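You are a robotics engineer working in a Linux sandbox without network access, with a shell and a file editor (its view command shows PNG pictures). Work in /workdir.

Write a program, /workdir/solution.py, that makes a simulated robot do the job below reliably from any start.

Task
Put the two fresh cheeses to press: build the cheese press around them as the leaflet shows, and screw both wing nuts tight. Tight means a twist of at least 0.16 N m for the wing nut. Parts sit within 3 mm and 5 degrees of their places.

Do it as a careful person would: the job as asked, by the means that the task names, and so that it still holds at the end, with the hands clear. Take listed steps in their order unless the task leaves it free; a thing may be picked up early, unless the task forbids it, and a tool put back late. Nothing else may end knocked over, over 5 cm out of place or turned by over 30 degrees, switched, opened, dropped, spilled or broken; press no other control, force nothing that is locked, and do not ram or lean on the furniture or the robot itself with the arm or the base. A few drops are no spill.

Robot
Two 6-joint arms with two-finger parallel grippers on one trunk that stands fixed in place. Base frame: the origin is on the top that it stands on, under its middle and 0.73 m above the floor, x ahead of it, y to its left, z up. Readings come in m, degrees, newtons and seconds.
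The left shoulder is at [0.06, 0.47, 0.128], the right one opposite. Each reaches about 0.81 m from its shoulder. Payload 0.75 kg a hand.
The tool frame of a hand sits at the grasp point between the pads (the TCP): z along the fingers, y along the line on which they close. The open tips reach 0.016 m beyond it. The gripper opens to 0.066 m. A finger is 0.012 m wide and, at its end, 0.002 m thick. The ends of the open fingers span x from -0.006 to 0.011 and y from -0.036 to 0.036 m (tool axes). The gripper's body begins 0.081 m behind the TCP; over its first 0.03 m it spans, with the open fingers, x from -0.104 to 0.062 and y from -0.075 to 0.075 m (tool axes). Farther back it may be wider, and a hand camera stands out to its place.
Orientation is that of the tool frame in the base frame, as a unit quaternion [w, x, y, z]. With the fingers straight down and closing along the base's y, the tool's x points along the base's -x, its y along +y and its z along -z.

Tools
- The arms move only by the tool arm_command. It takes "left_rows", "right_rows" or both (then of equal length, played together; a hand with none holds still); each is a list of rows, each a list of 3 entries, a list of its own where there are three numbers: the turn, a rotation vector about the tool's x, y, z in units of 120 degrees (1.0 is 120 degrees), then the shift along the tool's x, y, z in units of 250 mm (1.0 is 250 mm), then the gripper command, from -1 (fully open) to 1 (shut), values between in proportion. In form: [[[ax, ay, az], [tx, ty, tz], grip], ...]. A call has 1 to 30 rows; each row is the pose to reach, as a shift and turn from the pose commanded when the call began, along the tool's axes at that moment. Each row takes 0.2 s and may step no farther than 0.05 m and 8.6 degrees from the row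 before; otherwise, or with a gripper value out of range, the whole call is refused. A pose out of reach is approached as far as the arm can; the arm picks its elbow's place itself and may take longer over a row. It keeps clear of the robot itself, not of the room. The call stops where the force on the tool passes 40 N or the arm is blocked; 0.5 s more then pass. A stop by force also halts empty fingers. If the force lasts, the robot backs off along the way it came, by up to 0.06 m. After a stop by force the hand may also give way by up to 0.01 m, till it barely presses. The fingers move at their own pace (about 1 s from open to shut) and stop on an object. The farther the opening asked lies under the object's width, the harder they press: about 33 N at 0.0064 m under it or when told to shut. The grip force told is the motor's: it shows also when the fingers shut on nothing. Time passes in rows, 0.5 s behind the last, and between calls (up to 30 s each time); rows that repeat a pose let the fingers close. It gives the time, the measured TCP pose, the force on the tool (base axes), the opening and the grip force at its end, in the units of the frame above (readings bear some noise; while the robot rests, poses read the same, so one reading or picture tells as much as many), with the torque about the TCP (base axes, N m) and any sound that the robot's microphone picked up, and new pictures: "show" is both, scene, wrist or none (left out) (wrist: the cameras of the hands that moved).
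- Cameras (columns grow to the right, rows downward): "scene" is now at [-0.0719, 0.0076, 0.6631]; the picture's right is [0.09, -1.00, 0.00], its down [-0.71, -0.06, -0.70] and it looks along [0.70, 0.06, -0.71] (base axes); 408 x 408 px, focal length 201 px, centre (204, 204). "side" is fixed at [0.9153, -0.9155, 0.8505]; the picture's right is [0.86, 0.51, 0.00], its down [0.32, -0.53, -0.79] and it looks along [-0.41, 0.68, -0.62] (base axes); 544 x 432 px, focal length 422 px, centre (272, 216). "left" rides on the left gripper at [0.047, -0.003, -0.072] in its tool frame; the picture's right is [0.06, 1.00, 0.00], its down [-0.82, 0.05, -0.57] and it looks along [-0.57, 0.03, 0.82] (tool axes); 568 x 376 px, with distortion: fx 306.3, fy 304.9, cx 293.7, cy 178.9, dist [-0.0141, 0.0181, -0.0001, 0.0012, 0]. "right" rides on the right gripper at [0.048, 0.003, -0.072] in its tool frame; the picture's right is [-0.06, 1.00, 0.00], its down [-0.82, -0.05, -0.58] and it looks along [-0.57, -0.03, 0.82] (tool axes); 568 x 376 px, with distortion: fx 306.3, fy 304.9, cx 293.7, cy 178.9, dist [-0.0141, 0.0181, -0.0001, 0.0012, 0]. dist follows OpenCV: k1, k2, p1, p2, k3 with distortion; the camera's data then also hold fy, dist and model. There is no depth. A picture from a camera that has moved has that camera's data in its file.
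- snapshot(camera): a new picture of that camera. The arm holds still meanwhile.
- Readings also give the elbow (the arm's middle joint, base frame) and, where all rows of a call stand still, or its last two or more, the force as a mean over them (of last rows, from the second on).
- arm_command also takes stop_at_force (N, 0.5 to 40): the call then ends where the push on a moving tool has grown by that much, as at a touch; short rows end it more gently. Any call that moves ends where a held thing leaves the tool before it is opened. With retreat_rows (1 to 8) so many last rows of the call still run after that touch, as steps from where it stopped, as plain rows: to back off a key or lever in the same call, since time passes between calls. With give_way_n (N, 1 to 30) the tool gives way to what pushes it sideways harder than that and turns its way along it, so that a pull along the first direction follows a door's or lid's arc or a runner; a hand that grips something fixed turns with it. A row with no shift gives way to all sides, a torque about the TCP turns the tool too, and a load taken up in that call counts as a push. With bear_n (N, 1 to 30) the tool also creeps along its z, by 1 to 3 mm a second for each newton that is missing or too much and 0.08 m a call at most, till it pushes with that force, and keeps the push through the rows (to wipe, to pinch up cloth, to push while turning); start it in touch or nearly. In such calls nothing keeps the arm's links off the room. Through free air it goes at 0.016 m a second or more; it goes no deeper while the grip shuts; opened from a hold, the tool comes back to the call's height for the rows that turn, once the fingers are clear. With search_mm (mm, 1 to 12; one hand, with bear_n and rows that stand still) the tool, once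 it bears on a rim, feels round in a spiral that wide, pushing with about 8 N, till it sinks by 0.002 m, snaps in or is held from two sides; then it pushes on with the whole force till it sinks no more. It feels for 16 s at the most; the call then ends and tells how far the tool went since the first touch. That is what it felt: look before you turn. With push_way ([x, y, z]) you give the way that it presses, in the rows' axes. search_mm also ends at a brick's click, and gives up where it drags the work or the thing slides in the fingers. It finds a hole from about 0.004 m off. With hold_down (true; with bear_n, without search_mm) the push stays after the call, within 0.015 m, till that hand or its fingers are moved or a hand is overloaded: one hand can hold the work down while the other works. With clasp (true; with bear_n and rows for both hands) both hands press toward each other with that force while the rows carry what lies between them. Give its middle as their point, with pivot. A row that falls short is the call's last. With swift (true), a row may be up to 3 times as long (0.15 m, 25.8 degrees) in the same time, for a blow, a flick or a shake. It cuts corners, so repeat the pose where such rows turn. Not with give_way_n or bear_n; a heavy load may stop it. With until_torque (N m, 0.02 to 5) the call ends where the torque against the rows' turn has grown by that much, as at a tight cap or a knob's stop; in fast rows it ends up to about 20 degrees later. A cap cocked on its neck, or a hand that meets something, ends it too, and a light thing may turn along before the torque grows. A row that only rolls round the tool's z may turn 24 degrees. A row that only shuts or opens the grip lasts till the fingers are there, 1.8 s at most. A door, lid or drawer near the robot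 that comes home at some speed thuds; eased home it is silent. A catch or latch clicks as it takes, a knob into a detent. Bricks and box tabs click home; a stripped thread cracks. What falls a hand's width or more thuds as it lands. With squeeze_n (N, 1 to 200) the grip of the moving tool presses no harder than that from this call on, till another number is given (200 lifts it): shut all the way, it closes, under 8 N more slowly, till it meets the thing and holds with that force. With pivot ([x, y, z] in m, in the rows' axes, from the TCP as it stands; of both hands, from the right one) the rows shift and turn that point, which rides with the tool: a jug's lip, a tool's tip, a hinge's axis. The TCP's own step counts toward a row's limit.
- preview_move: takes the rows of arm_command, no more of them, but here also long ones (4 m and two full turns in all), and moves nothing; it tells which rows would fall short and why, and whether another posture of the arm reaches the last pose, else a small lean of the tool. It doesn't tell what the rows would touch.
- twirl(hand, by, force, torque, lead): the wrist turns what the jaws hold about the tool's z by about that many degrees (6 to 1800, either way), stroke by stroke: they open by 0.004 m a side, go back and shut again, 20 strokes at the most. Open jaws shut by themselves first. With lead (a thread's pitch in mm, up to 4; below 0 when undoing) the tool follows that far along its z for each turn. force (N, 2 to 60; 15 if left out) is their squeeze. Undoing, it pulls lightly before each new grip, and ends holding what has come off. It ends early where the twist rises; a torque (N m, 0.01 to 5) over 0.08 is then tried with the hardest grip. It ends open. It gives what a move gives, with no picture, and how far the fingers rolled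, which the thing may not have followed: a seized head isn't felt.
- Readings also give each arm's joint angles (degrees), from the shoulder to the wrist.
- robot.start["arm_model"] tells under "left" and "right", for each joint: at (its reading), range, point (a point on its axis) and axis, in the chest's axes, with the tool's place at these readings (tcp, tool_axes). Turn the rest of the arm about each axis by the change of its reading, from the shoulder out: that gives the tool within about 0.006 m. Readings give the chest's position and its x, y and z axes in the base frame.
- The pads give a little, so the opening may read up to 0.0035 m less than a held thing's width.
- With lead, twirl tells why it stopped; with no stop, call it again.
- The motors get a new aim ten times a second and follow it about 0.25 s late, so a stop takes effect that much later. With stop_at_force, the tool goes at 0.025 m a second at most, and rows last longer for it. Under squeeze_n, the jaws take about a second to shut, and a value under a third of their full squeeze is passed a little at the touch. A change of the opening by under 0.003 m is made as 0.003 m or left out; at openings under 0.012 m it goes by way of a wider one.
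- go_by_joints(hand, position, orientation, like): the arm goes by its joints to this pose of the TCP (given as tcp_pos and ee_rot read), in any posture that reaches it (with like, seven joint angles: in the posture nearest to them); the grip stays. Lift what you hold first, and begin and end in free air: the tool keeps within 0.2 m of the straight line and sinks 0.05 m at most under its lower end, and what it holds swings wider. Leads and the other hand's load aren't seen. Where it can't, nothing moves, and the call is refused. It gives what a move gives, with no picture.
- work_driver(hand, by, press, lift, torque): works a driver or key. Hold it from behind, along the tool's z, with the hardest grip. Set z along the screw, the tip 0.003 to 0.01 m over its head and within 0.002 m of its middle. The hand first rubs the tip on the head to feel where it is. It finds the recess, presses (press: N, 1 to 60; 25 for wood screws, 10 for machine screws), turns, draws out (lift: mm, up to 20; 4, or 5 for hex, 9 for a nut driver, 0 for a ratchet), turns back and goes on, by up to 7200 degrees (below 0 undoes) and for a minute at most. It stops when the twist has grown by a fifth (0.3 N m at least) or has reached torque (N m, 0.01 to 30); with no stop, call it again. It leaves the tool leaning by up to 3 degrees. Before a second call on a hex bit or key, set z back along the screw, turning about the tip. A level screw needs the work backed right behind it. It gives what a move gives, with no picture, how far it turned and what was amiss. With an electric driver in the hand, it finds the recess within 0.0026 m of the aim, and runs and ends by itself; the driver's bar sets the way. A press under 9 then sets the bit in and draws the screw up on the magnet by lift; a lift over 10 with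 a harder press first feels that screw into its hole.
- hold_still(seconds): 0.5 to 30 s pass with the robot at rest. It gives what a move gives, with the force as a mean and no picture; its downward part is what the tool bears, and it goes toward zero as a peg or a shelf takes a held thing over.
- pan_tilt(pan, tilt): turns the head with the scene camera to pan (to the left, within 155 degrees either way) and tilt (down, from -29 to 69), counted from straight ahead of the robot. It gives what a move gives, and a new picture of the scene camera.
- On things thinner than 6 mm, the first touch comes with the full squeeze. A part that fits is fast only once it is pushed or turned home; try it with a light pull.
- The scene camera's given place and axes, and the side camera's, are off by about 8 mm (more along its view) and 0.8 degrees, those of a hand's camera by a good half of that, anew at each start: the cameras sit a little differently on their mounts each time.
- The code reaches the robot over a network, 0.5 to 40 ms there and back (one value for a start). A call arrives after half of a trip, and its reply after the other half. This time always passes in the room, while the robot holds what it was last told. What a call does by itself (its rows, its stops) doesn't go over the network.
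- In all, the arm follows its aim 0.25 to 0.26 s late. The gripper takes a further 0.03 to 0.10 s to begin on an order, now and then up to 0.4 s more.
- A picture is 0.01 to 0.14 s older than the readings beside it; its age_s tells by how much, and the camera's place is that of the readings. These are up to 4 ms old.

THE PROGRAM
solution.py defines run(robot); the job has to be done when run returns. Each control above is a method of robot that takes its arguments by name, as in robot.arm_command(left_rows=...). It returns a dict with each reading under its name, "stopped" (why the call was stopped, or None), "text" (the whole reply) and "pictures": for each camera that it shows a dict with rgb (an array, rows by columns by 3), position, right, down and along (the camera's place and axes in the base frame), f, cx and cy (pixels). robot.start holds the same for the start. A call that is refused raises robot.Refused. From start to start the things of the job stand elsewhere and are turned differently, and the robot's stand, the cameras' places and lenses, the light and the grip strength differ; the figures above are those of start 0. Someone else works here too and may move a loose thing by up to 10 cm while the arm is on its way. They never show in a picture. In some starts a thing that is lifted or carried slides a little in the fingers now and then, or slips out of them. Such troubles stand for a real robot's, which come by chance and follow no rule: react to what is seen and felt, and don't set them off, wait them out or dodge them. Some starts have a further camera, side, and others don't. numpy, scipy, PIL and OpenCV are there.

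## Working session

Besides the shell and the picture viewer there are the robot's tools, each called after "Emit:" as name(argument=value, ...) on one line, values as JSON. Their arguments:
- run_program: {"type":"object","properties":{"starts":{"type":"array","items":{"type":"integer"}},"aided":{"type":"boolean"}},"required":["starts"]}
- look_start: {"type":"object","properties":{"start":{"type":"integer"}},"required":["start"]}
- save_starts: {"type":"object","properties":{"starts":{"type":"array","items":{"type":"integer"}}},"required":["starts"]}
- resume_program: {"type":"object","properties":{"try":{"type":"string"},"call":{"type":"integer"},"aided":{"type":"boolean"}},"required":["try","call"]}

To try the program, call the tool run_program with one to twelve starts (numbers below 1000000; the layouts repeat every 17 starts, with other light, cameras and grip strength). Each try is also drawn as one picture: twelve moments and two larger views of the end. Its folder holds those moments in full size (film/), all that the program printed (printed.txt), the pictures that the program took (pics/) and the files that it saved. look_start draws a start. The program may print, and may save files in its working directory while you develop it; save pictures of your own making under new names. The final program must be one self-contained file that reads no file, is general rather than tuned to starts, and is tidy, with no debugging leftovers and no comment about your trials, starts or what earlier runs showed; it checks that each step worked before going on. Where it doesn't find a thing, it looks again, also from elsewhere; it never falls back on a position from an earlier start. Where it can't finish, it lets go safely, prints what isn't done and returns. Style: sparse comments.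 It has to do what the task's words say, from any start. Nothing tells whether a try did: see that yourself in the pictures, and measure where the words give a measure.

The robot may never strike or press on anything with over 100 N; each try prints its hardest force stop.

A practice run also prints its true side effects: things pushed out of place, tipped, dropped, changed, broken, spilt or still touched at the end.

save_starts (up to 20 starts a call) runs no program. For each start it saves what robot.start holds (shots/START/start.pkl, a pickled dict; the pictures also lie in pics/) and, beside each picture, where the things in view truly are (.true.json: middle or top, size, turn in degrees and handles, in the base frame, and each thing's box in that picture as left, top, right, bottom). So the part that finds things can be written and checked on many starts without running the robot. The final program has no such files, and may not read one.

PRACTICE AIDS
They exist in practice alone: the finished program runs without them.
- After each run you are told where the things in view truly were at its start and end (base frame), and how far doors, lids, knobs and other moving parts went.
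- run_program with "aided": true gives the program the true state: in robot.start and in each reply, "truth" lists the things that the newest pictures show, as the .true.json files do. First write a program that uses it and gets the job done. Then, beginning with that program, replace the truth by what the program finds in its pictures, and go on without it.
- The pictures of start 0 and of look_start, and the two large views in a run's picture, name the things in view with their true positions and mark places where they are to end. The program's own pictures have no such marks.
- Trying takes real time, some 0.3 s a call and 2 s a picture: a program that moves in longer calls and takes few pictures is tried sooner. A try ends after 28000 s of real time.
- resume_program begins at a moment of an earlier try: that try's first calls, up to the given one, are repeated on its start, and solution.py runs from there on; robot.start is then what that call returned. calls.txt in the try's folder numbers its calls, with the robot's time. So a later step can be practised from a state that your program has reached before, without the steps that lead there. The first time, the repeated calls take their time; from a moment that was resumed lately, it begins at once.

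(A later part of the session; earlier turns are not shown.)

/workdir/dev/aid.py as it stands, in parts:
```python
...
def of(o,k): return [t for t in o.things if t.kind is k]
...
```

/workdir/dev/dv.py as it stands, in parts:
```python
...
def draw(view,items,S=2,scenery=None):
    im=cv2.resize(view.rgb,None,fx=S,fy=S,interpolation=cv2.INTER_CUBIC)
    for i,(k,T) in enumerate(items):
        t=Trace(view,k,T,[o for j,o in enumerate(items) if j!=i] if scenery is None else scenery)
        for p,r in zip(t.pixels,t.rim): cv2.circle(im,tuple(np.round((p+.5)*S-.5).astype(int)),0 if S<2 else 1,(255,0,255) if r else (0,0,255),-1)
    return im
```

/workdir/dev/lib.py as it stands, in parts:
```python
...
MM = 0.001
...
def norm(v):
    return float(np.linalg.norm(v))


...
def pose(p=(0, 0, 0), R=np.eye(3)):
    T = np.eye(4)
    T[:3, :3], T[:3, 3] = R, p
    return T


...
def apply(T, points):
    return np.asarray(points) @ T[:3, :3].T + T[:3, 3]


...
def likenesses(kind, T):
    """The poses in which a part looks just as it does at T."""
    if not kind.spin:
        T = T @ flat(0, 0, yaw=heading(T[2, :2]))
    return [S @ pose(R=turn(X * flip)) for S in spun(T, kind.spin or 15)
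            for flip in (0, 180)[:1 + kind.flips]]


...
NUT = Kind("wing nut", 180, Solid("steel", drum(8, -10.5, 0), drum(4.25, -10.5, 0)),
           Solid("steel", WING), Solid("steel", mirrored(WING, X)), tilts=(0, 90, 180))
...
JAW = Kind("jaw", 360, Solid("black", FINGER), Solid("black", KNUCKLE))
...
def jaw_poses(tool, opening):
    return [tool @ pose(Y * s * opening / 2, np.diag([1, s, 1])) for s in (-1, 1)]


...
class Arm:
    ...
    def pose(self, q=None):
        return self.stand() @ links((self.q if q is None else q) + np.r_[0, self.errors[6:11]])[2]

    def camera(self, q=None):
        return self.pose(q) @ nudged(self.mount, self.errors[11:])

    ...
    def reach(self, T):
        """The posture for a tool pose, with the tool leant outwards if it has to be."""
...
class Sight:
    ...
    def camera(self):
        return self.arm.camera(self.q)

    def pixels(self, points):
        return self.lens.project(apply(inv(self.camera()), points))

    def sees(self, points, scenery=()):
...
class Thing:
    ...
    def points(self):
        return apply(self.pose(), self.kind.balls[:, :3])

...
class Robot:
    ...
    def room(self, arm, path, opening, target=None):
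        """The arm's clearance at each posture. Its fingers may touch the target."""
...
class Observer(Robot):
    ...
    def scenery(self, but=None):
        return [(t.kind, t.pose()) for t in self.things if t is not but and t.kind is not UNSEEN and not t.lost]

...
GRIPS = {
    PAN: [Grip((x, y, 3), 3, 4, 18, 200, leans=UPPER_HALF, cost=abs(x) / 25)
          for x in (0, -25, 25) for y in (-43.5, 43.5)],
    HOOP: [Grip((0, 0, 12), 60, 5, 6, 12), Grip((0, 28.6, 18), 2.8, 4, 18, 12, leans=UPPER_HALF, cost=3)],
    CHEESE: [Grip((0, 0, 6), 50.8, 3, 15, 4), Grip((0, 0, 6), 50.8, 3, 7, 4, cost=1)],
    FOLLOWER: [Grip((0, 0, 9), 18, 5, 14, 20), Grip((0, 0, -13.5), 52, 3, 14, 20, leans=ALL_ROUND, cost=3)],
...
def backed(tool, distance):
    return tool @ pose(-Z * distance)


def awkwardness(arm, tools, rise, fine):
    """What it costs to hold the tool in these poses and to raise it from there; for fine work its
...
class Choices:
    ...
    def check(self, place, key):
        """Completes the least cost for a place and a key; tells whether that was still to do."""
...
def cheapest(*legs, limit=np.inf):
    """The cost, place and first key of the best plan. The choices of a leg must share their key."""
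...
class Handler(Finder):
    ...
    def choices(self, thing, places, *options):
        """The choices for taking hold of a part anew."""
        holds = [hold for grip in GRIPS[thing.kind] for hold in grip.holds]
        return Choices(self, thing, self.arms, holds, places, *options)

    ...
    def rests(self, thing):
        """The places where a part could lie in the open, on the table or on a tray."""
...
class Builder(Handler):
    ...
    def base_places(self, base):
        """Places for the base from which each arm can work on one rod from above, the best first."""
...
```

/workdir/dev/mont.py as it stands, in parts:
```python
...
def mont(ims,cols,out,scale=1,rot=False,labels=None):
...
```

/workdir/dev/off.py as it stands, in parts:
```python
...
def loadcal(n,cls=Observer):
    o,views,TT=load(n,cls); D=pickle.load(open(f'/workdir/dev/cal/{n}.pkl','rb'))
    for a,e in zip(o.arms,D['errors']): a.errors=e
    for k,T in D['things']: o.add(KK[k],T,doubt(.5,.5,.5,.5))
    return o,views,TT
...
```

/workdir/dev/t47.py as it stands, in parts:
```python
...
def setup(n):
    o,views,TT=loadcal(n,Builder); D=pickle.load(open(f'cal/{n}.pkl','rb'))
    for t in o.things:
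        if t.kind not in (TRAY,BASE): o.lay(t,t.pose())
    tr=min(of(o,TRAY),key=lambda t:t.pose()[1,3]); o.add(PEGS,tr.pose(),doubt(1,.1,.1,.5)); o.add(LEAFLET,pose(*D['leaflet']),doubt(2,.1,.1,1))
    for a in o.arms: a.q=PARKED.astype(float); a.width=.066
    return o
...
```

```bash
cd /workdir/dev; cat aid.py ed.py build.sh plan.sh t47.py t36.py off.py; cat ../solution.py; ls ../runs | tail -20
```

```text
from dv import *
from rec import Rec
import os,lib,io,traceback
KK={k.name:k for k in KN.values()}
SHARED={'K'+k.name:k for k in vars(lib).values() if isinstance(k,Kind)}
LIMIT=[3]
class Pk(pickle.Pickler):
    def persistent_id(s,x):
        if isinstance(x,Kind): return 'K'+x.name
        if isinstance(x,Rec): return 'rec'
def dump(o,name):
    with open(name,'wb') as f: Pk(f).dump(o)
def undump(name,R=None):
    class U(pickle.Unpickler):
        def persistent_load(s,k): return R if k=='rec' else SHARED[k]
    return U(open(name,'rb')).load()
class Dev(Builder):
    troubles=0
    def recover(s,t):
        s.troubles+=1
        if s.troubles>LIMIT[0]: raise Stuck(f'dev limit: {t}')
        super().recover(t)
    def fill(s,seat):
        n=s.controls.count(); i=s.seats.index(seat); dump(s,f'state_{i}_{n}.pkl'); t=time.time(); c=time.process_time()
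        print(f'== {i} {seat.kind.name} call {n}',flush=True)
        super().fill(seat)
        print(f'   took {time.time()-t:.0f}s cpu {time.process_time()-c:.0f}s')
def begin(robot,cls=Dev):
    """start from the cached calibration of this start (102..118)"""
    n=int(os.getcwd().split('start')[-1]); R=Rec(robot); o=cls(R)
    D=pickle.load(open(f'/workdir/dev/cal/{n}.pkl','rb'))
    for a,e in zip(o.arms,D['errors']): a.errors=e; o.belief.reset(a,np.diag((ARM_DOUBT/8)**2))
    for k,T in D['things']:
        t=o.add(KK[k],T,doubt(.7,.3,.1,.3))
        if KK[k] not in (TRAY,BASE): o.lay(t,T)
    tr=min(of(o,TRAY),key=lambda t:t.pose()[1,3]); o.add(PEGS,tr.pose(),doubt(1,.1,.1,.5))
    o.add(LEAFLET,pose(*D['leaflet']),doubt(2,.1,.1,1))
    for a in o.arms: o.jump(a,a.q-[0,8,0,0,0,0])
    for a in o.arms: o.park(a)
    return R,o
def resume(robot,pattern):
    f=sorted(glob.glob('/workdir/runs/'+pattern))[0]; R=Rec(robot,int(f[:-4].split('_')[-1])); o=undump(f,R)
    for a,b in zip(o.seats,leaflet()): a.__dict__.update({k:v for k,v in b.__dict__.items() if k not in('parent','thing')})
    return R,o
def of(o,k): return [t for t in o.things if t.kind is k]
def guarded(R,o,job):
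    try: job()
    except (Trouble,Stuck) as t: print('TROUBLE',t); print(traceback.format_exc()[-500:])
    finally: dump(o,f'state_end_{R.count()}.pkl'); R.save()
def sub(f,a,b):
    f='/workdir/dev/src/'+[n for n in __import__('os').listdir('/workdir/dev/src') if n.startswith(f)][0]
    s=open(f).read(); assert s.count(a)==1,(f,a,s.count(a)); open(f,'w').write(s.replace(a,b))
def cut(f,a,b,new):
    """replace from a up to (not including) b"""
    f='/workdir/dev/src/'+[n for n in __import__('os').listdir('/workdir/dev/src') if n.startswith(f)][0]
    s=open(f).read(); assert s.count(a)==1,(f,a,s.count(a)); i=s.index(a); j=s.index(b,i+len(a)) if b else len(s); open(f,'w').write(s[:i]+new+s[j:])
cd /workdir/dev; cat src/*.py > lib.py; cat >> lib.py <<'F'


def note(*a):
    print(*[round(float(x), 2) if isinstance(x, float) else x.round(1) if isinstance(x, np.ndarray) else x for x in a], flush=True)
F
(python t47.py 102 103 104 105 106 107 108 109 110 > a.txt &  python t47.py 111 112 113 114 115 116 117 118 > b.txt; wait); cat a.txt b.txt
from aid import *
from off import loadcal
import sys,lib
def setup(n):
    o,views,TT=loadcal(n,Builder); D=pickle.load(open(f'cal/{n}.pkl','rb'))
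    for t in o.things:
        if t.kind not in (TRAY,BASE): o.lay(t,t.pose())
    tr=min(of(o,TRAY),key=lambda t:t.pose()[1,3]); o.add(PEGS,tr.pose(),doubt(1,.1,.1,.5)); o.add(LEAFLET,pose(*D['leaflet']),doubt(2,.1,.1,1))
    for a in o.arms: a.q=PARKED.astype(float); a.width=.066
    return o
if __name__=='__main__':
  lib.note=lambda *a:None
  for n in map(int,sys.argv[1:]):
    o=setup(n); b=of(o,BASE)[0]; P=o.base_places(b); t0=time.time(); out=[f'{n} {(P[0][:2,3]*1000).round()} {heading(P[0][:3,0]):.0f}']
    try:
        way=[b.pose()]+o.carriage(b,P[0])+[P[0]]; out[0]+=' lift %.0f/%d'%(way[-2][2,3]/MM,len(way))
        for a in o.arms: o.rod_hold(a,b,way)
    except Trouble as t: out.append(str(t))
    b.local=P[0]; o.seats[0].thing=b
    for s in o.seats[1:]:
        t=min([t for t in of(o,s.kind) if t.parent is None],key=lambda t:norm(t.pose()[:3,3]-s.pose()[:3,3])); txt=s.kind.name[-3:]; T0=t.pose()
        for k in range(4):
            log=[]; lib.note=lambda *a:log.append(a)
            try:
                arm,grip,G,straight=o.plan(t,s); gi=GRIPS[t.kind].index(grip)
                txt+=f' {log[-1][1]:.1f}{arm.side[0]}{gi or ""}'
                if straight: break
                t.parent=arm; t.local=inv(G); arm.grip=grip; q=arm.q; arm.q=arm.solve(T0@G) if k==0 else arm.solve(T1@G); T1=o.staging(t,s); arm.q=q; t.parent=None; t.local=T1
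            except Trouble as e: txt+=f' FAIL{(T0[:3,3]*1000).round()}t{angle(T0[:3,2],Z):.0f} {e}'; break
        o.put(t,s.parent.thing,s.pose(),doubt(1,1,1,1)); s.thing=t; out.append(txt)
    print('|'.join(out),'%.0fs'%(time.time()-t0),flush=True)
from aid import *
def replay(run,state,calls):
    """views of these calls under the belief of a saved state"""
    d=glob.glob(f'/workdir/runs/{run}_start*')[0]; L=pickle.load(open(d+'/log.pkl','rb')); log=L['log']; first=L.get('first',0)
    o=undump(sorted(glob.glob(f'{d}/state_{state}_*'))[0]); V=[]
    for i,l in enumerate(log):
        if i+first in calls and l['kind']!='snapshot':
            for a in o.arms: a.read(l['r'])
            for a in o.arms:
                if a.side in l['r']['pictures']: V.append(View(l['r']['pictures'][a.side],a,o.other(a))); V[-1].call=i+first; V[-1].truth=l['r'].get('truth')
    return o,V
if __name__=='__main__':
    o,V=replay('027',1,range(21,33)); pan=of(o,PAN)[0]; print([v.call for v in V], pan.pose()[:3,3],heading(pan.pose()[:3,0]))
    ims=[]
    for v in V[:2]:
        for s in ((0,0,0,0,0,0),(-2.8,-2.5,0,0,0,0),(-2.8,2.5,0,0,0,0)):
            f=Fit([v],PAN,nudged(pan.pose(),np.array(s)),doubt(1,.3,.3,1),o.scenery(pan)); print(round(f.merit,2),step_to(pan.pose(),f.pose))
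        ims+=[cv2.resize(v.rgb,None,fx=1.5,fy=1.5),cv2.resize(draw(v,[(PAN,pan.pose())],3),None,fx=.5,fy=.5,interpolation=cv2.INTER_AREA)]
    mont(ims,2,'m.png')
from dv import *
np.set_printoptions(suppress=True,linewidth=200,precision=2)
def load(n,cls=Observer):
    log=pickle.load(open(glob.glob(f'/workdir/runs/01[456]_start{n}/log.pkl')[0],'rb'))['log']
    class C: start=log[0]['r']
    o=cls(C); views=[]
    for l in log[1:]:
        for a in o.arms:
            if a.side in l['r']['pictures'] and len(views)<14: a.read(l['r']); views.append(View(l["r"]["pictures"][a.side],a,o.other(a)))
    th={}
    for l in log[:22]:
        for t in l['r'].get('truth') or []: th[(t['name'],round(t['centre'][0],2),round(t['centre'][1],2))]=t
    return o,views,list(th.values())
KK={k.name:k for k in KN.values()}
def loadcal(n,cls=Observer):
    o,views,TT=load(n,cls); D=pickle.load(open(f'/workdir/dev/cal/{n}.pkl','rb'))
    for a,e in zip(o.arms,D['errors']): a.errors=e
    for k,T in D['things']: o.add(KK[k],T,doubt(.5,.5,.5,.5))
    return o,views,TT
def ortho(views,T,w,h,res=.001,scen=()):
    g=np.mgrid[-w/2:w/2:res,-h/2:h/2:res]; P=apply(T,np.c_[g.reshape(2,-1).T,np.zeros(g[0].size)]); acc=[]
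    for v in views:
        ok=v.sees(P,scen); c=sample(v.image,v.pixels(P).reshape(g[0].shape+(2,))).reshape(-1,3); c[~ok]=np.nan; acc.append(c)
    return np.nan_to_num(np.nanmedian(acc,0)).reshape(g[0].shape+(3,)).astype(np.uint8)
import sys; sys.path.insert(0,'/workdir/dev')
from aid import *
def run(robot):
    R,o=begin(robot)
    def job():
        L,Rt=o.left,o.right; V=[]
        for qr in ([0,35,60,0,80,0],[20,35,60,60,60,0],[-30,35,60,0,80,0]):
          o.travel(Rt,np.array(qr,float))
          for target in (.7,1.3):
            e,w,_=links(Rt.q); c=Rt.shoulder+(e*target if target<1 else e+(w-e)*.4)
            opts=[(strain(q)+d*10+abs(az-280)/30+abs(p-85)/20,q) for az in range(220,330,10) for p in (70,80,90,100) for d in (.35,.45,.55) for q in [L.solve(L.facing(c,az,p,d))] if q is not None and o.room(L,[q],.066)[0]>.025 and o.elbow_room(L,[q])[0]>.03]
            if not opts: continue
            o.travel(L,min(opts,key=first)[1])
            v=o.view(L); V.append((v.rgb,v.camera(),Rt.q.copy(),Rt.width))
        pickle.dump((V,Rt,L),open('hand.pkl','wb'))
    guarded(R,o,job)
016_start118
017_start104
017_start106
018_start104
018_start106
019_start106
020_start106
021_start106
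022_start106
023_start106
024_start106
025_start106
026_start106
027_start106
028_start106
029_start106
030_start106
031_start106
032_start107
033_start107
```

View /workdir/start0/pics/000_side.png

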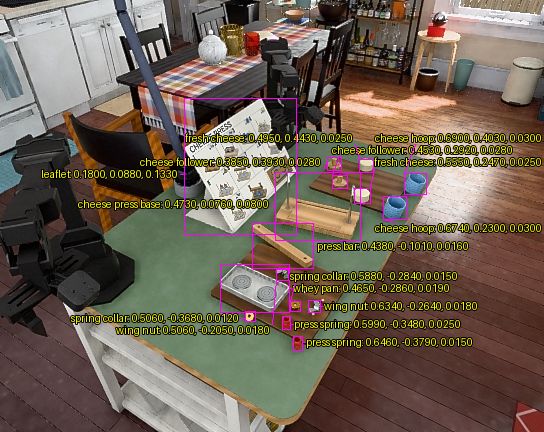

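```bash
cd /workdir/dev; cat dv.py rec.py mont.py; ls ../runs/031_start106; tail -60 ../runs/031_start106/printed.txt
```

```text
from lib import *
import pickle,json,glob,rec,time
from mont import mont
KN={'cheese press base':BASE,'whey pan':PAN,'press bar':BAR,'cheese hoop':HOOP,'fresh cheese':CHEESE,'cheese follower':FOLLOWER,'press spring':SPRING,'spring collar':COLLAR,'wing nut':NUT,'cheese hoop board':TRAY,'press bar board':TRAY}
def tpose(t):
    c=list(t['centre']); k=KN[t['name']]
    if k is BASE: c[2]=0
    if k is TRAY: c[2]=.005
    return flat(*c,t['yaw'])
def truths(log):
    th={}
    for l in log:
        for t in l['r'].get('truth') or []:
            if t['name'] in KN: th[(t['name'],round(t['centre'][0],2),round(t['centre'][1],2))]=t
    return list(th.values())
def draw(view,items,S=2,scenery=None):
    im=cv2.resize(view.rgb,None,fx=S,fy=S,interpolation=cv2.INTER_CUBIC)
    for i,(k,T) in enumerate(items):
        t=Trace(view,k,T,[o for j,o in enumerate(items) if j!=i] if scenery is None else scenery)
        for p,r in zip(t.pixels,t.rim): cv2.circle(im,tuple(np.round((p+.5)*S-.5).astype(int)),0 if S<2 else 1,(255,0,255) if r else (0,0,255),-1)
    return im
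import pickle,numpy as np
np.set_printoptions(suppress=True,linewidth=200,precision=2)
class Rec:
    """logging wrapper round the robot"""
    def __init__(s,robot,first=0):
        s.first=first
        s.robot=robot; s.start=robot.start; s.Refused=robot.Refused; s.log=[dict(kind='start',kw={},r=robot.start)]; s.tag=''
    def __getattr__(s,name):
        def call(**kw):
            r=getattr(s.robot,name)(**kw); s.log.append(dict(kind=name,kw=kw,r=r,tag=s.tag))
            extra=[l for l in r['text'].split('\n') if not l.startswith(('time','left_','right_','chest','head pan')) and 'joints allow' not in l and l!='taken']
            if extra or r['stopped']: print('   !',s.count(),r['stopped'],[e for e in extra if not r['stopped'] or r['stopped'] not in e])
            return r
        return call
    def count(s): return s.first+len(s.log)-1
    def save(s,**k): pickle.dump(dict(log=s.log,first=s.first,**k),open('log.pkl','wb'))
import cv2,sys,numpy as np
def mont(ims,cols,out,scale=1,rot=False,labels=None):
    L=[]
    for i,f in enumerate(ims):
        im=cv2.imread(f) if isinstance(f,str) else np.ascontiguousarray(f[...,::-1])
        if rot: im=cv2.rotate(im,cv2.ROTATE_180)
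        if scale!=1: im=cv2.resize(im,None,fx=scale,fy=scale,interpolation=cv2.INTER_CUBIC if scale>1 else cv2.INTER_AREA)
        lab=labels[i] if labels else (f.split('/')[-1][:-4] if isinstance(f,str) else str(i))
        cv2.putText(im,str(lab),(3,14),0,.5,(0,255,255),1); L.append(im)
    H=max(i.shape[0] for i in L);W=max(i.shape[1] for i in L)
    L=[np.pad(i,((0,H-i.shape[0]),(0,W-i.shape[1]),(0,0))) for i in L]
    while len(L)%cols: L.append(np.zeros_like(L[0]))
    cv2.imwrite(out,np.vstack([np.hstack(L[i:i+cols]) for i in range(0,len(L),cols)]))
if __name__=='__main__':
    mont(sys.argv[4:],int(sys.argv[1]),'/workdir/dev/m.png',float(sys.argv[2]),sys.argv[3]=='r')
calls.txt
film
film.png
log.pkl
pics
printed.txt
solution.py
state_10_259.pkl
state_11_285.pkl
state_12_309.pkl
state_13_337.pkl
state_14_381.pkl
state_4_96.pkl
state_5_126.pkl
state_6_151.pkl
state_7_179.pkl
state_8_205.pkl
state_9_232.pkl
state_end_386.pkl
   took 79s cpu 7s
== 12 collar call 309
   direct 1.81 ('right', -10) 11 37
   approach 0.93 [ 0.   0.  -0.  -0.1  0.1  0. ]
   approach 0.82 [ 0.1  0.   0.  -0.1  0.2  0. ]
   width 23.1
   hold 0.78
   picked [ 0.2 -0.2 -0.3 -1.3 -1.3 -0.2]
   hold 0.70
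      look left {'base': 0.81, 'bar': 0.8, ' pan': 0.87, 'hoop': 0.74, 'ower': -0.0, 'eese': -0.0, 'ring': 0.63, 'llar': 0.79} [-0.7  1.4  6.9  0.1 -0.1  0.1]
      look right {'base': 0.93, 'bar': 0.67, ' pan': 0.94, 'hoop': 0.86, 'ower': -0.0, 'eese': -0.0, 'ring': 0.82, 'llar': 0.65} [-0.6  1.3  6.8  0.3 -0.5  0.2]
   hover [-0.4 -0.1  3.3  0.   0.  -0.1] [  49.   18.   74.   -5.   80. -140.]
   probe 0 [-0.2 -0.1 -6.2 -0.1 -0.   0.1]
      look right {'base': 0.92, 'bar': 0.72, ' pan': 0.91, 'hoop': 0.87, 'ower': -0.0, 'eese': -0.0, 'ring': 0.82, 'llar': 0.7} [-0.3 -0.2 -6.9  0.2 -0.7  0.2]
      look left {'base': 0.83, 'bar': 0.73, ' pan': 0.87, 'hoop': 0.67, 'ower': -0.0, 'eese': -0.0, 'ring': 0.64, 'llar': 0.72} [-0.2 -0.2 -6.6  0.1 -0.8  0.1]
   aside 0.3 above -3.5
   down  [ 0.2  0.  -0.2  0.1 -0.2  0. ]
   confirm 0.75 0.75 aside 0.1 height -0.2 [-0.   0.1 -0.2 -0.  -0.  -0. ] [ 0.   0.1 -0.6 -0.2 -1.1  0. ]
   took 81s cpu 7s
== 13 wing nut call 337
   direct inf None 6 28
   staged 6.91 ('right', 10) [ 0.3 -0.5  0. ]
   approach 0.77 [-0. -0.  0. -0. -0.  0.]
   approach 0.77 [-0.  -0.   0.1 -0.1 -0.   0. ]
   width 39.9
   hold 0.82
   picked [ 0.4 -0.2 -0.8 -0.2 -0.3 -0.4]
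   hold 0.80
   set down 0.67 [-1.1  0.   0.3  0.  -0.  -0.1]
   direct 2.73 ('right', -40) 11 28
   approach 0.75 [-0.1  0.  -0.   0.   0.1  0.1]
   approach 0.63 [-0.  -0.   0.   0.1  0.  -0. ]
   width 39.9
   hold 0.75
   picked [-0.1  0.  -0.2 -0.2 -0.2 -0.1]
   hold 0.76
      look left {'base': 0.7, 'bar': 0.53, ' pan': 0.84, 'hoop': 0.54, 'ower': 0.81, 'eese': -0.0, ' nut': 0.56, 'ring': 0.92, 'llar': 0.66} [-0.8 -1.   6.3 -0.1  0.3  0.1]
      look right {'base': 0.92, 'bar': 0.91, ' pan': 0.97, 'hoop': 0.84, 'ower': 0.78, 'eese': -0.0, ' nut': 0.76, 'ring': -0.0, 'llar': 0.8} [-0.8 -1.1  6.2 -0.1  0.4  0.1]
   hover [-0.2 -0.7  3.2 -0.2 -0.1 -0. ] [ 55.  32.  60.  17.  50. 154.]
   probe 0.0 [ 0.1  0.  -2.5  0.1 -0.1  0.1]
      look right {'base': 0.96, 'bar': 0.9, ' pan': 0.96, 'hoop': 0.81, 'ower': 0.74, 'eese': -0.0, ' nut': 0.75, 'ring': -0.0, 'llar': 0.77} [-0.4 -0.5 -2.7  0.2  0.4  0.3]
      look left {'base': 0.8, 'bar': 0.63, ' pan': 0.9, 'hoop': 0.54, 'ower': 0.79, 'eese': -0.0, ' nut': 0.67, 'ring': 0.9, 'llar': 0.72} [-0.5 -0.4 -2.6  0.1  0.2  0.3]
   aside 0.6 above -1.3
   confirm 0.72 0.72 aside 0.7 height 0.0 [-0.5 -0.5  0.   0.1 -0.   0.2] [-0.5 -0.5  0.   0.3 -0.3  0.1]
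   took 129s cpu 8s
== 14 wing nut call 381
   direct inf None 0 26
   RECOVER no hand can get at the wing nut
   direct inf None 0 26
TROUBLE dev limit: no hand can get at the wing nut
e(seat), lambda: seat.thing, f"put a {seat.kind.name} in its place")
    ~~~~~~~~~~~~^^^^^^^^^^^^^^^^^^^^^^^^^^^^^^^^^^^^^^^^^^^^^^^^^^^^^^^^^^^^^^^^^^^^^^^^^^^^^^^^^^^^^^^^
  File "/workdir/dev/lib.py", line 1686, in persist
    self.recover(trouble)
    ~~~~~~~~~~~~^^^^^^^^^
  File "/workdir/dev/aid.py", line 21, in recover
    if s.troubles>LIMIT[0]: raise Stuck(f'dev limit: {t}')
                            ^^^^^^^^^^^^^^^^^^^^^^^^^^^^^^
lib.Stuck: dev limit: no hand can get at the wing nut
```

```bash
cd /workdir/dev; export OMP_NUM_THREADS=1 OPENBLAS_NUM_THREADS=1; bash build.sh; cat > t52.py <<'E'
from t47 import *
ims=[]
for n,xy in ((111,(462,-123)),(115,(426,-228)),(118,(672,-251))):
    o=setup(n); _,views,_=loadcal(n,Builder); t=min(of(o,NUT),key=lambda t:norm(t.pose()[:2,3]/MM-xy)); T=t.pose(); print(n,T[:3,3]/MM,T[:3,:3].T.round(2).tolist(),'low',t.points()[:,2].min()/MM)
    vs=sorted(views,key=lambda v:-v.sees(t.points(),o.scenery(t)).mean()/norm(v.camera()[:3,3]-T[:3,3]))[:3]
    for v in vs:
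        c=v.pixels(T[None,:3,3])[0]; im=draw(v,[(NUT,T)],3); x,y=(c*3).astype(int); im=np.pad(im,((150,150),(150,150),(0,0))); ims.append(im[y:y+300,x:x+300])
    res=[]
    for gi,g in enumerate(GRIPS[NUT]):
      for S in likenesses(NUT,T):
        for k,(_,G,c) in enumerate(g.holds):
          for a in o.arms:
            tool=S@G; w=awkwardness(a,tool,.015,False)
            if np.isfinite(w):
                try: r=o.room(a,[a.reach(P) for P in (tool,backed(tool,.02),backed(tool,.045))],g.opening,t).min()/MM
                except Trouble: continue
                ab=min(apply(P,JAW.corners)[:,2].min() for P in jaw_poses(tool,g.opening))-t.points()[:,2].min()
                res.append((round(r,1),gi,k,a.side,round(float(w+c),1),round(ab/MM,1)))
    for gi in range(3): print(gi,sorted([r for r in res if r[1]==gi],reverse=True)[:3])
mont(ims,3,'m.png')
E
python t52.py
```

```text
111 [ 462.29 -122.52    8.73] [[-0.48, -0.83, 0.29], [0.2, 0.22, 0.96], [-0.86, 0.51, 0.06]] low 0.16584992791815814
0 [(np.float64(-5.2), 0, 122, 'right', 2.2, np.float64(-3.5)), (np.float64(-5.2), 0, 11, 'right', 2.3, np.float64(-3.3)), (np.float64(-5.3), 0, 127, 'right', 3.0, np.float64(-4.1))]
1 [(np.float64(-2.9), 1, 127, 'right', 3.8, np.float64(-2.8)), (np.float64(-2.9), 1, 6, 'right', 4.0, np.float64(-2.6)), (np.float64(-4.1), 1, 122, 'right', 2.9, np.float64(-2.2))]
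2 [(np.float64(1.0), 2, 56, 'right', 1.9, np.float64(4.8)), (np.float64(0.2), 2, 63, 'right', 2.1, np.float64(4.3)), (np.float64(-1.4), 2, 43, 'right', 2.3, np.float64(7.4))]
115 [ 426.3  -227.97    7.75] [[-0.69, 0.67, -0.27], [-0.13, 0.25, 0.96], [0.71, 0.69, -0.09]] low -0.04546626961015026
0 [(np.float64(-4.8), 0, 115, 'right', 0.1, np.float64(-4.6)), (np.float64(-4.8), 0, 110, 'right', 0.1, np.float64(-4.6)), (np.float64(-4.8), 0, 12, 'right', 1.7, np.float64(-3.7))]
1 [(np.float64(-3.9), 1, 125, 'right', 1.0, np.float64(-4.1)), (np.float64(-4.0), 1, 12, 'right', 2.4, np.float64(-2.5)), (np.float64(-4.4), 1, 126, 'right', 1.7, np.float64(-3.3))]
2 [(np.float64(0.3), 2, 177, 'right', 3.1, np.float64(-0.0)), (np.float64(-0.1), 2, 175, 'right', 2.0, np.float64(2.6)), (np.float64(-0.5), 2, 182, 'right', 2.3, np.float64(2.2))]
118 [ 671.79 -251.12   17.74] [[-0.9, 0.15, 0.42], [0.42, -0.05, 0.91], [0.15, 0.99, -0.02]] low 7.462515473875935
0 [(np.float64(-2.0), 0, 134, 'right', 4.8, np.float64(-5.4)), (np.float64(-2.0), 0, 3, 'right', 4.2, np.float64(-5.2))]
1 [(np.float64(-1.6), 1, 134, 'right', 5.4, np.float64(-4.3)), (np.float64(-1.6), 1, 3, 'right', 4.8, np.float64(-4.0))]
2 [(np.float64(4.7), 2, 75, 'right', 5.6, np.float64(6.7)), (np.float64(4.0), 2, 68, 'right', 5.6, np.float64(5.9)), (np.float64(3.9), 2, 47, 'right', 6.7, np.float64(6.0))]
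```

View /workdir/dev/m.png

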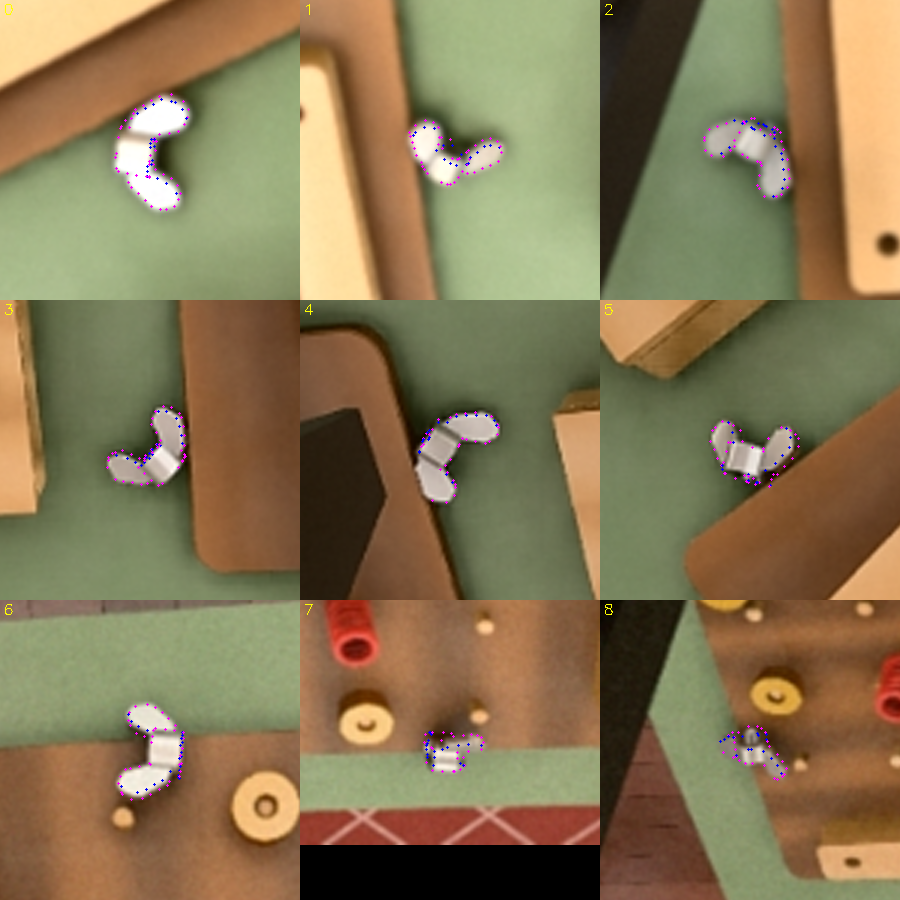

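```bash
cd /workdir/dev; export OMP_NUM_THREADS=1 OPENBLAS_NUM_THREADS=1; cat > t53.py <<'E'
from t47 import *
for n,xy in ((111,(462,-123)),(115,(426,-228)),(118,(672,-251))):
    o=setup(n); t=min(of(o,NUT),key=lambda t:norm(t.pose()[:2,3]/MM-xy)); T=t.pose()
    b=of(o,BASE)[0]; b.local=o.base_places(b)[0]
    for k in (PAN,BAR,SPRING,COLLAR):
        for u in of(o,k): u.lost=True
    here=o.choices(t,[likenesses(NUT,T)]); t0=time.time()
    for k in range(len(here.keys)):
        while np.isfinite(here.least[0,k]) and here.check(0,k): pass
    ok=np.flatnonzero(np.isfinite(here.least[0])); print(n,len(ok),time.time()-t0)
    R=o.rests(t); rests=o.choices(t,R); print(len(R),time.time()-t0)
    for k in ok[:12]: print('  ',k,here.keys[k][0].side,GRIPS[NUT].index(here.keys[k][1]),here.least[0,k],np.isfinite(rests.least[:,k]).sum(),rests.least[:,k].min())
    print(cheapest((here,rests)),time.time()-t0)
E
python t53.py
```

```text
111 0 0.23707127571105957
548 1.6966490745544434
(inf, None, None) 1.6974976062774658
115 3 0.19690275192260742
548 1.6847412586212158
   864 right 2 5.994482 113 3.656953
   869 right 2 3.033501 135 1.66
   897 right 2 3.3372335 128 1.66
(5.037013053894043, np.int64(461), np.int64(869)) 2.5902936458587646
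118 10 0.047225236892700195
540 1.4398374557495117
   734 right 2 8.402879 0 inf
   741 right 2 8.219447 0 inf
   769 right 2 7.798574 0 inf
   776 right 2 7.083282 0 inf
   783 right 2 6.5021033 0 inf
   790 right 2 6.1640143 0 inf
   797 right 2 6.0122476 0 inf
   804 right 2 5.936685 0 inf
   811 right 2 5.985131 0 inf
   818 right 2 7.66208 0 inf
(inf, None, None) 1.440439224243164
```

```bash
cd /workdir/dev; export OMP_NUM_THREADS=1 OPENBLAS_NUM_THREADS=1; cat a.txt b.txt; cat > t54.py <<'E'
from t47 import *
def plan_view(o,S=520,goal=None):
    im=np.full((int(.85*S),int(1.3*S),3),235,np.uint8)
    px=lambda P:np.c_[(0.65-P[:,1])*S,(0.83-P[:,0])*S].astype(np.int32)
    col={TRAY:(150,110,80),BASE:(230,190,120),LEAFLET:(255,255,255),HOOP:(90,150,230),SPRING:(220,0,0),COLLAR:(200,170,0),CHEESE:(255,250,220),NUT:(0,0,0),PAN:(150,150,150)}
    for t in sorted(o.things,key=lambda t:t.kind not in (TRAY,)):
        for s in t.kind.solids: h=cv2.convexHull(px(apply(t.pose(),s.corners))); cv2.fillPoly(im,[h],col.get(t.kind,(220,180,110))); cv2.polylines(im,[h],True,(60,60,60))
    if goal is not None:
        for s in BASE.solids: cv2.polylines(im,[cv2.convexHull(px(apply(goal,s.corners)))],True,(255,0,255),2)
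    for a in o.arms: cv2.circle(im,tuple(px(a.shoulder[None])[0]),int(.546*S),(0,160,0))
    return im
if __name__=='__main__':
    ims=[];L=list(map(int,sys.argv[1:]))
    for n in L:
        o=setup(n); b=of(o,BASE)[0]; ims.append(plan_view(o,380,o.base_places(b)[0]))
    mont(ims,3,'m.png',labels=L)
E
python t54.py 103 108 110 111 112 115 102 106 118
```

```text
102 [380.  80.] 75 lift 30/16|pan 2.2r1|oop 2.9l|oop 3.3l|ese 0.7l|ese 0.3l|wer 0.4l|wer 0.1l|bar 4.3r 3.5r|ing 3.3r 2.2l|ing 1.3r|lar 4.7r 2.7l|lar 0.9r|nut 3.1r|nut 2.8r 40s
103 [380.  50.] 90 lift 30/14|pan 1.3r|oop 13.2l1|oop 6.0l|ese 3.7l|ese 2.5l|wer 3.3l|wer 1.7l|bar 7.7r4 2.3r|ing 3.2r|ing 0.6r|lar 5.2r|lar 0.8r|nut 2.5r|nut 2.9r 27s
104 [360. -20.] 90 lift 30/15|pan 1.1r|oop 4.4l|oop 1.3l|ese 1.2l|ese 0.6l|wer 0.9l|wer 0.4l|bar 1.0r|ing 4.2r|ing 2.5r|lar 4.2r|lar 0.6r|nut 2.4r|nut 0.2r 4s
105 [400.  30.] 90 lift 30/15|pan 1.2r|oop 1.0l|oop 0.4l|ese 1.4l|ese 0.8l|wer 0.8l|wer 0.3l|bar 2.3r|ing 3.3r|ing 0.7r|lar 3.9r|lar 1.1r|nut 2.6r|nut 1.1r 2s
106 [390. -20.] 90 lift 30/11|pan 0.7r1|oop 2.8l|oop 3.9l|ese 1.3l|ese 0.9l|wer 1.1l|wer 0.7l|bar 1.0r|ing 1.9r|ing 2.2r|lar 2.4r|lar 0.9r|nut 3.1r|nut 8.1r2 2.3r 9s
107 [380. -30.] 85 lift 30/16|pan 0.7r1|oop 1.6l|oop 2.4l|ese 1.5l|ese 0.9l|wer 1.2l|wer 0.7l|bar 0.8r|ing 1.7r|ing 0.9r|lar 2.3r|lar 0.5r|nut 3.1r|nut 4.1r 2.3r 14s
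108 [390.  40.] 90 lift 30/13|pan 1.3r|oop 1.7l|oop 0.3l|ese 0.8l|ese 0.4l|wer 0.6l|wer 0.2l|bar 2.3r|ing 5.3r1|ing 0.8r|lar 10.9r|lar 1.6r|nut 6.2r1 2.7r|nut 1.0r 32s
109 [400.  20.] 90 lift 30/10|pan 1.1r1|oop 1.8l|oop 3.3l|ese 1.4l|ese 1.2l|wer 1.1l|wer 0.6l|bar 2.2r|ing 2.7r|ing 1.0r|lar 3.5r|lar 1.3r|nut 3.1r|nut 9.3r2 2.3r 13s
110 [400.  20.] 90 lift 30/12|pan 4.3r3|oop 1.0l|oop 4.1l|ese 1.1l|ese 0.5l|wer 0.9l|wer 0.4l|bar 2.7r 2.1r|ing 4.4r 2.2l|ing 1.0r|lar 18.0r1|lar 0.7r|nut 2.8r|nut 9.1r2 0.4r 75s
111 [420.  40.] 90 lift 30/11|pan 10.1r3 3.2l1|oop 0.9l|oop 0.4l|ese 1.0l|ese 1.7l|wer 0.7l|wer 0.3l|bar 0.8r 0.4r 0.4r 0.4r|ing 0.5r 0.1r 0.1r 0.1r|ing 1.0r|lar 16.6r|lar 0.8r|nut FAIL[ 462. -123.    9.]t87 no hand can get at the wing nut|nut 6.7r 250s
112 [380. -60.] 90 lift 30/25|pan 14.6r3 4.0l 1.4l1|oop 2.4l|oop 1.5l|ese 1.7l|ese 1.4l|wer 1.7l|wer 1.3l|bar 2.9r4|ing 5.3r1|ing 0.8r|lar 3.3r|lar 1.0r|nut 2.9r|nut 1.0r 13s
113 [380. -40.] 95 lift 30/18|pan 0.7r1|oop 1.5l|oop 1.4l|ese 1.8l|ese 1.0l|wer 1.5l|wer 0.8l|bar 0.9r|ing 1.7r|ing 2.1r|lar 2.1r|lar 1.5r|nut 1.7r|nut 3.6r 2.3r 13s
114 [350.  20.] 90 lift 30/15|pan 0.7r1|oop 0.4l|oop 0.7l|ese 0.8l|ese 0.4l|wer 0.5l|wer 0.2l|bar 1.1r|ing 2.6r|ing 0.3r|lar 2.9r|lar 0.6r|nut 3.4r 2.5r|nut 4.4r 9s
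115 [400. -30.] 95 lift 50/15|pan 0.7r1|oop 2.5l|oop 2.2l|ese 2.1l|ese 1.1l|wer 2.1l|wer 0.9l|bar 1.1r|ing 1.8r|ing 0.3r|lar 2.4r|lar 1.0r|nut FAIL[ 426. -228.    8.]t95 no hand can get at the wing nut|nut 2.3r 4s
116 [380.  60.] 85 lift 30/17|pan 1.4r|oop 1.4l|oop 1.8l|ese 1.2l|ese 0.4l|wer 0.9l|wer 0.3l|bar 3.5r|ing 3.9r 1.5l|ing 0.8r|lar 2.8r|lar 0.7r|nut 6.9r2|nut 7.9r2 2.3r 25s
117 [390. -40.] 90 lift 30/13|pan 0.7r1|oop 4.7l 1.7l|oop 2.6l 1.0l|ese 2.2l|ese 1.1l|wer 2.0l|wer 1.0l|bar 0.8r|ing 1.6r|ing 0.6r|lar 2.2r|lar 1.0r|nut 2.5r|nut 3.1r 6s
118 [420.  20.] 90 lift 30/15|pan 1.2r|oop 0.9l|oop 1.1l|ese 1.5l|ese 0.8l|wer 1.1l|wer 0.6l|bar 3.1r|ing 3.3r|ing 2.3r|lar 4.5r|lar 1.3r|nut 8.0r2 2.5r|nut FAIL[ 672. -251.   18.]t91 no hand can get at the wing nut 13s
```

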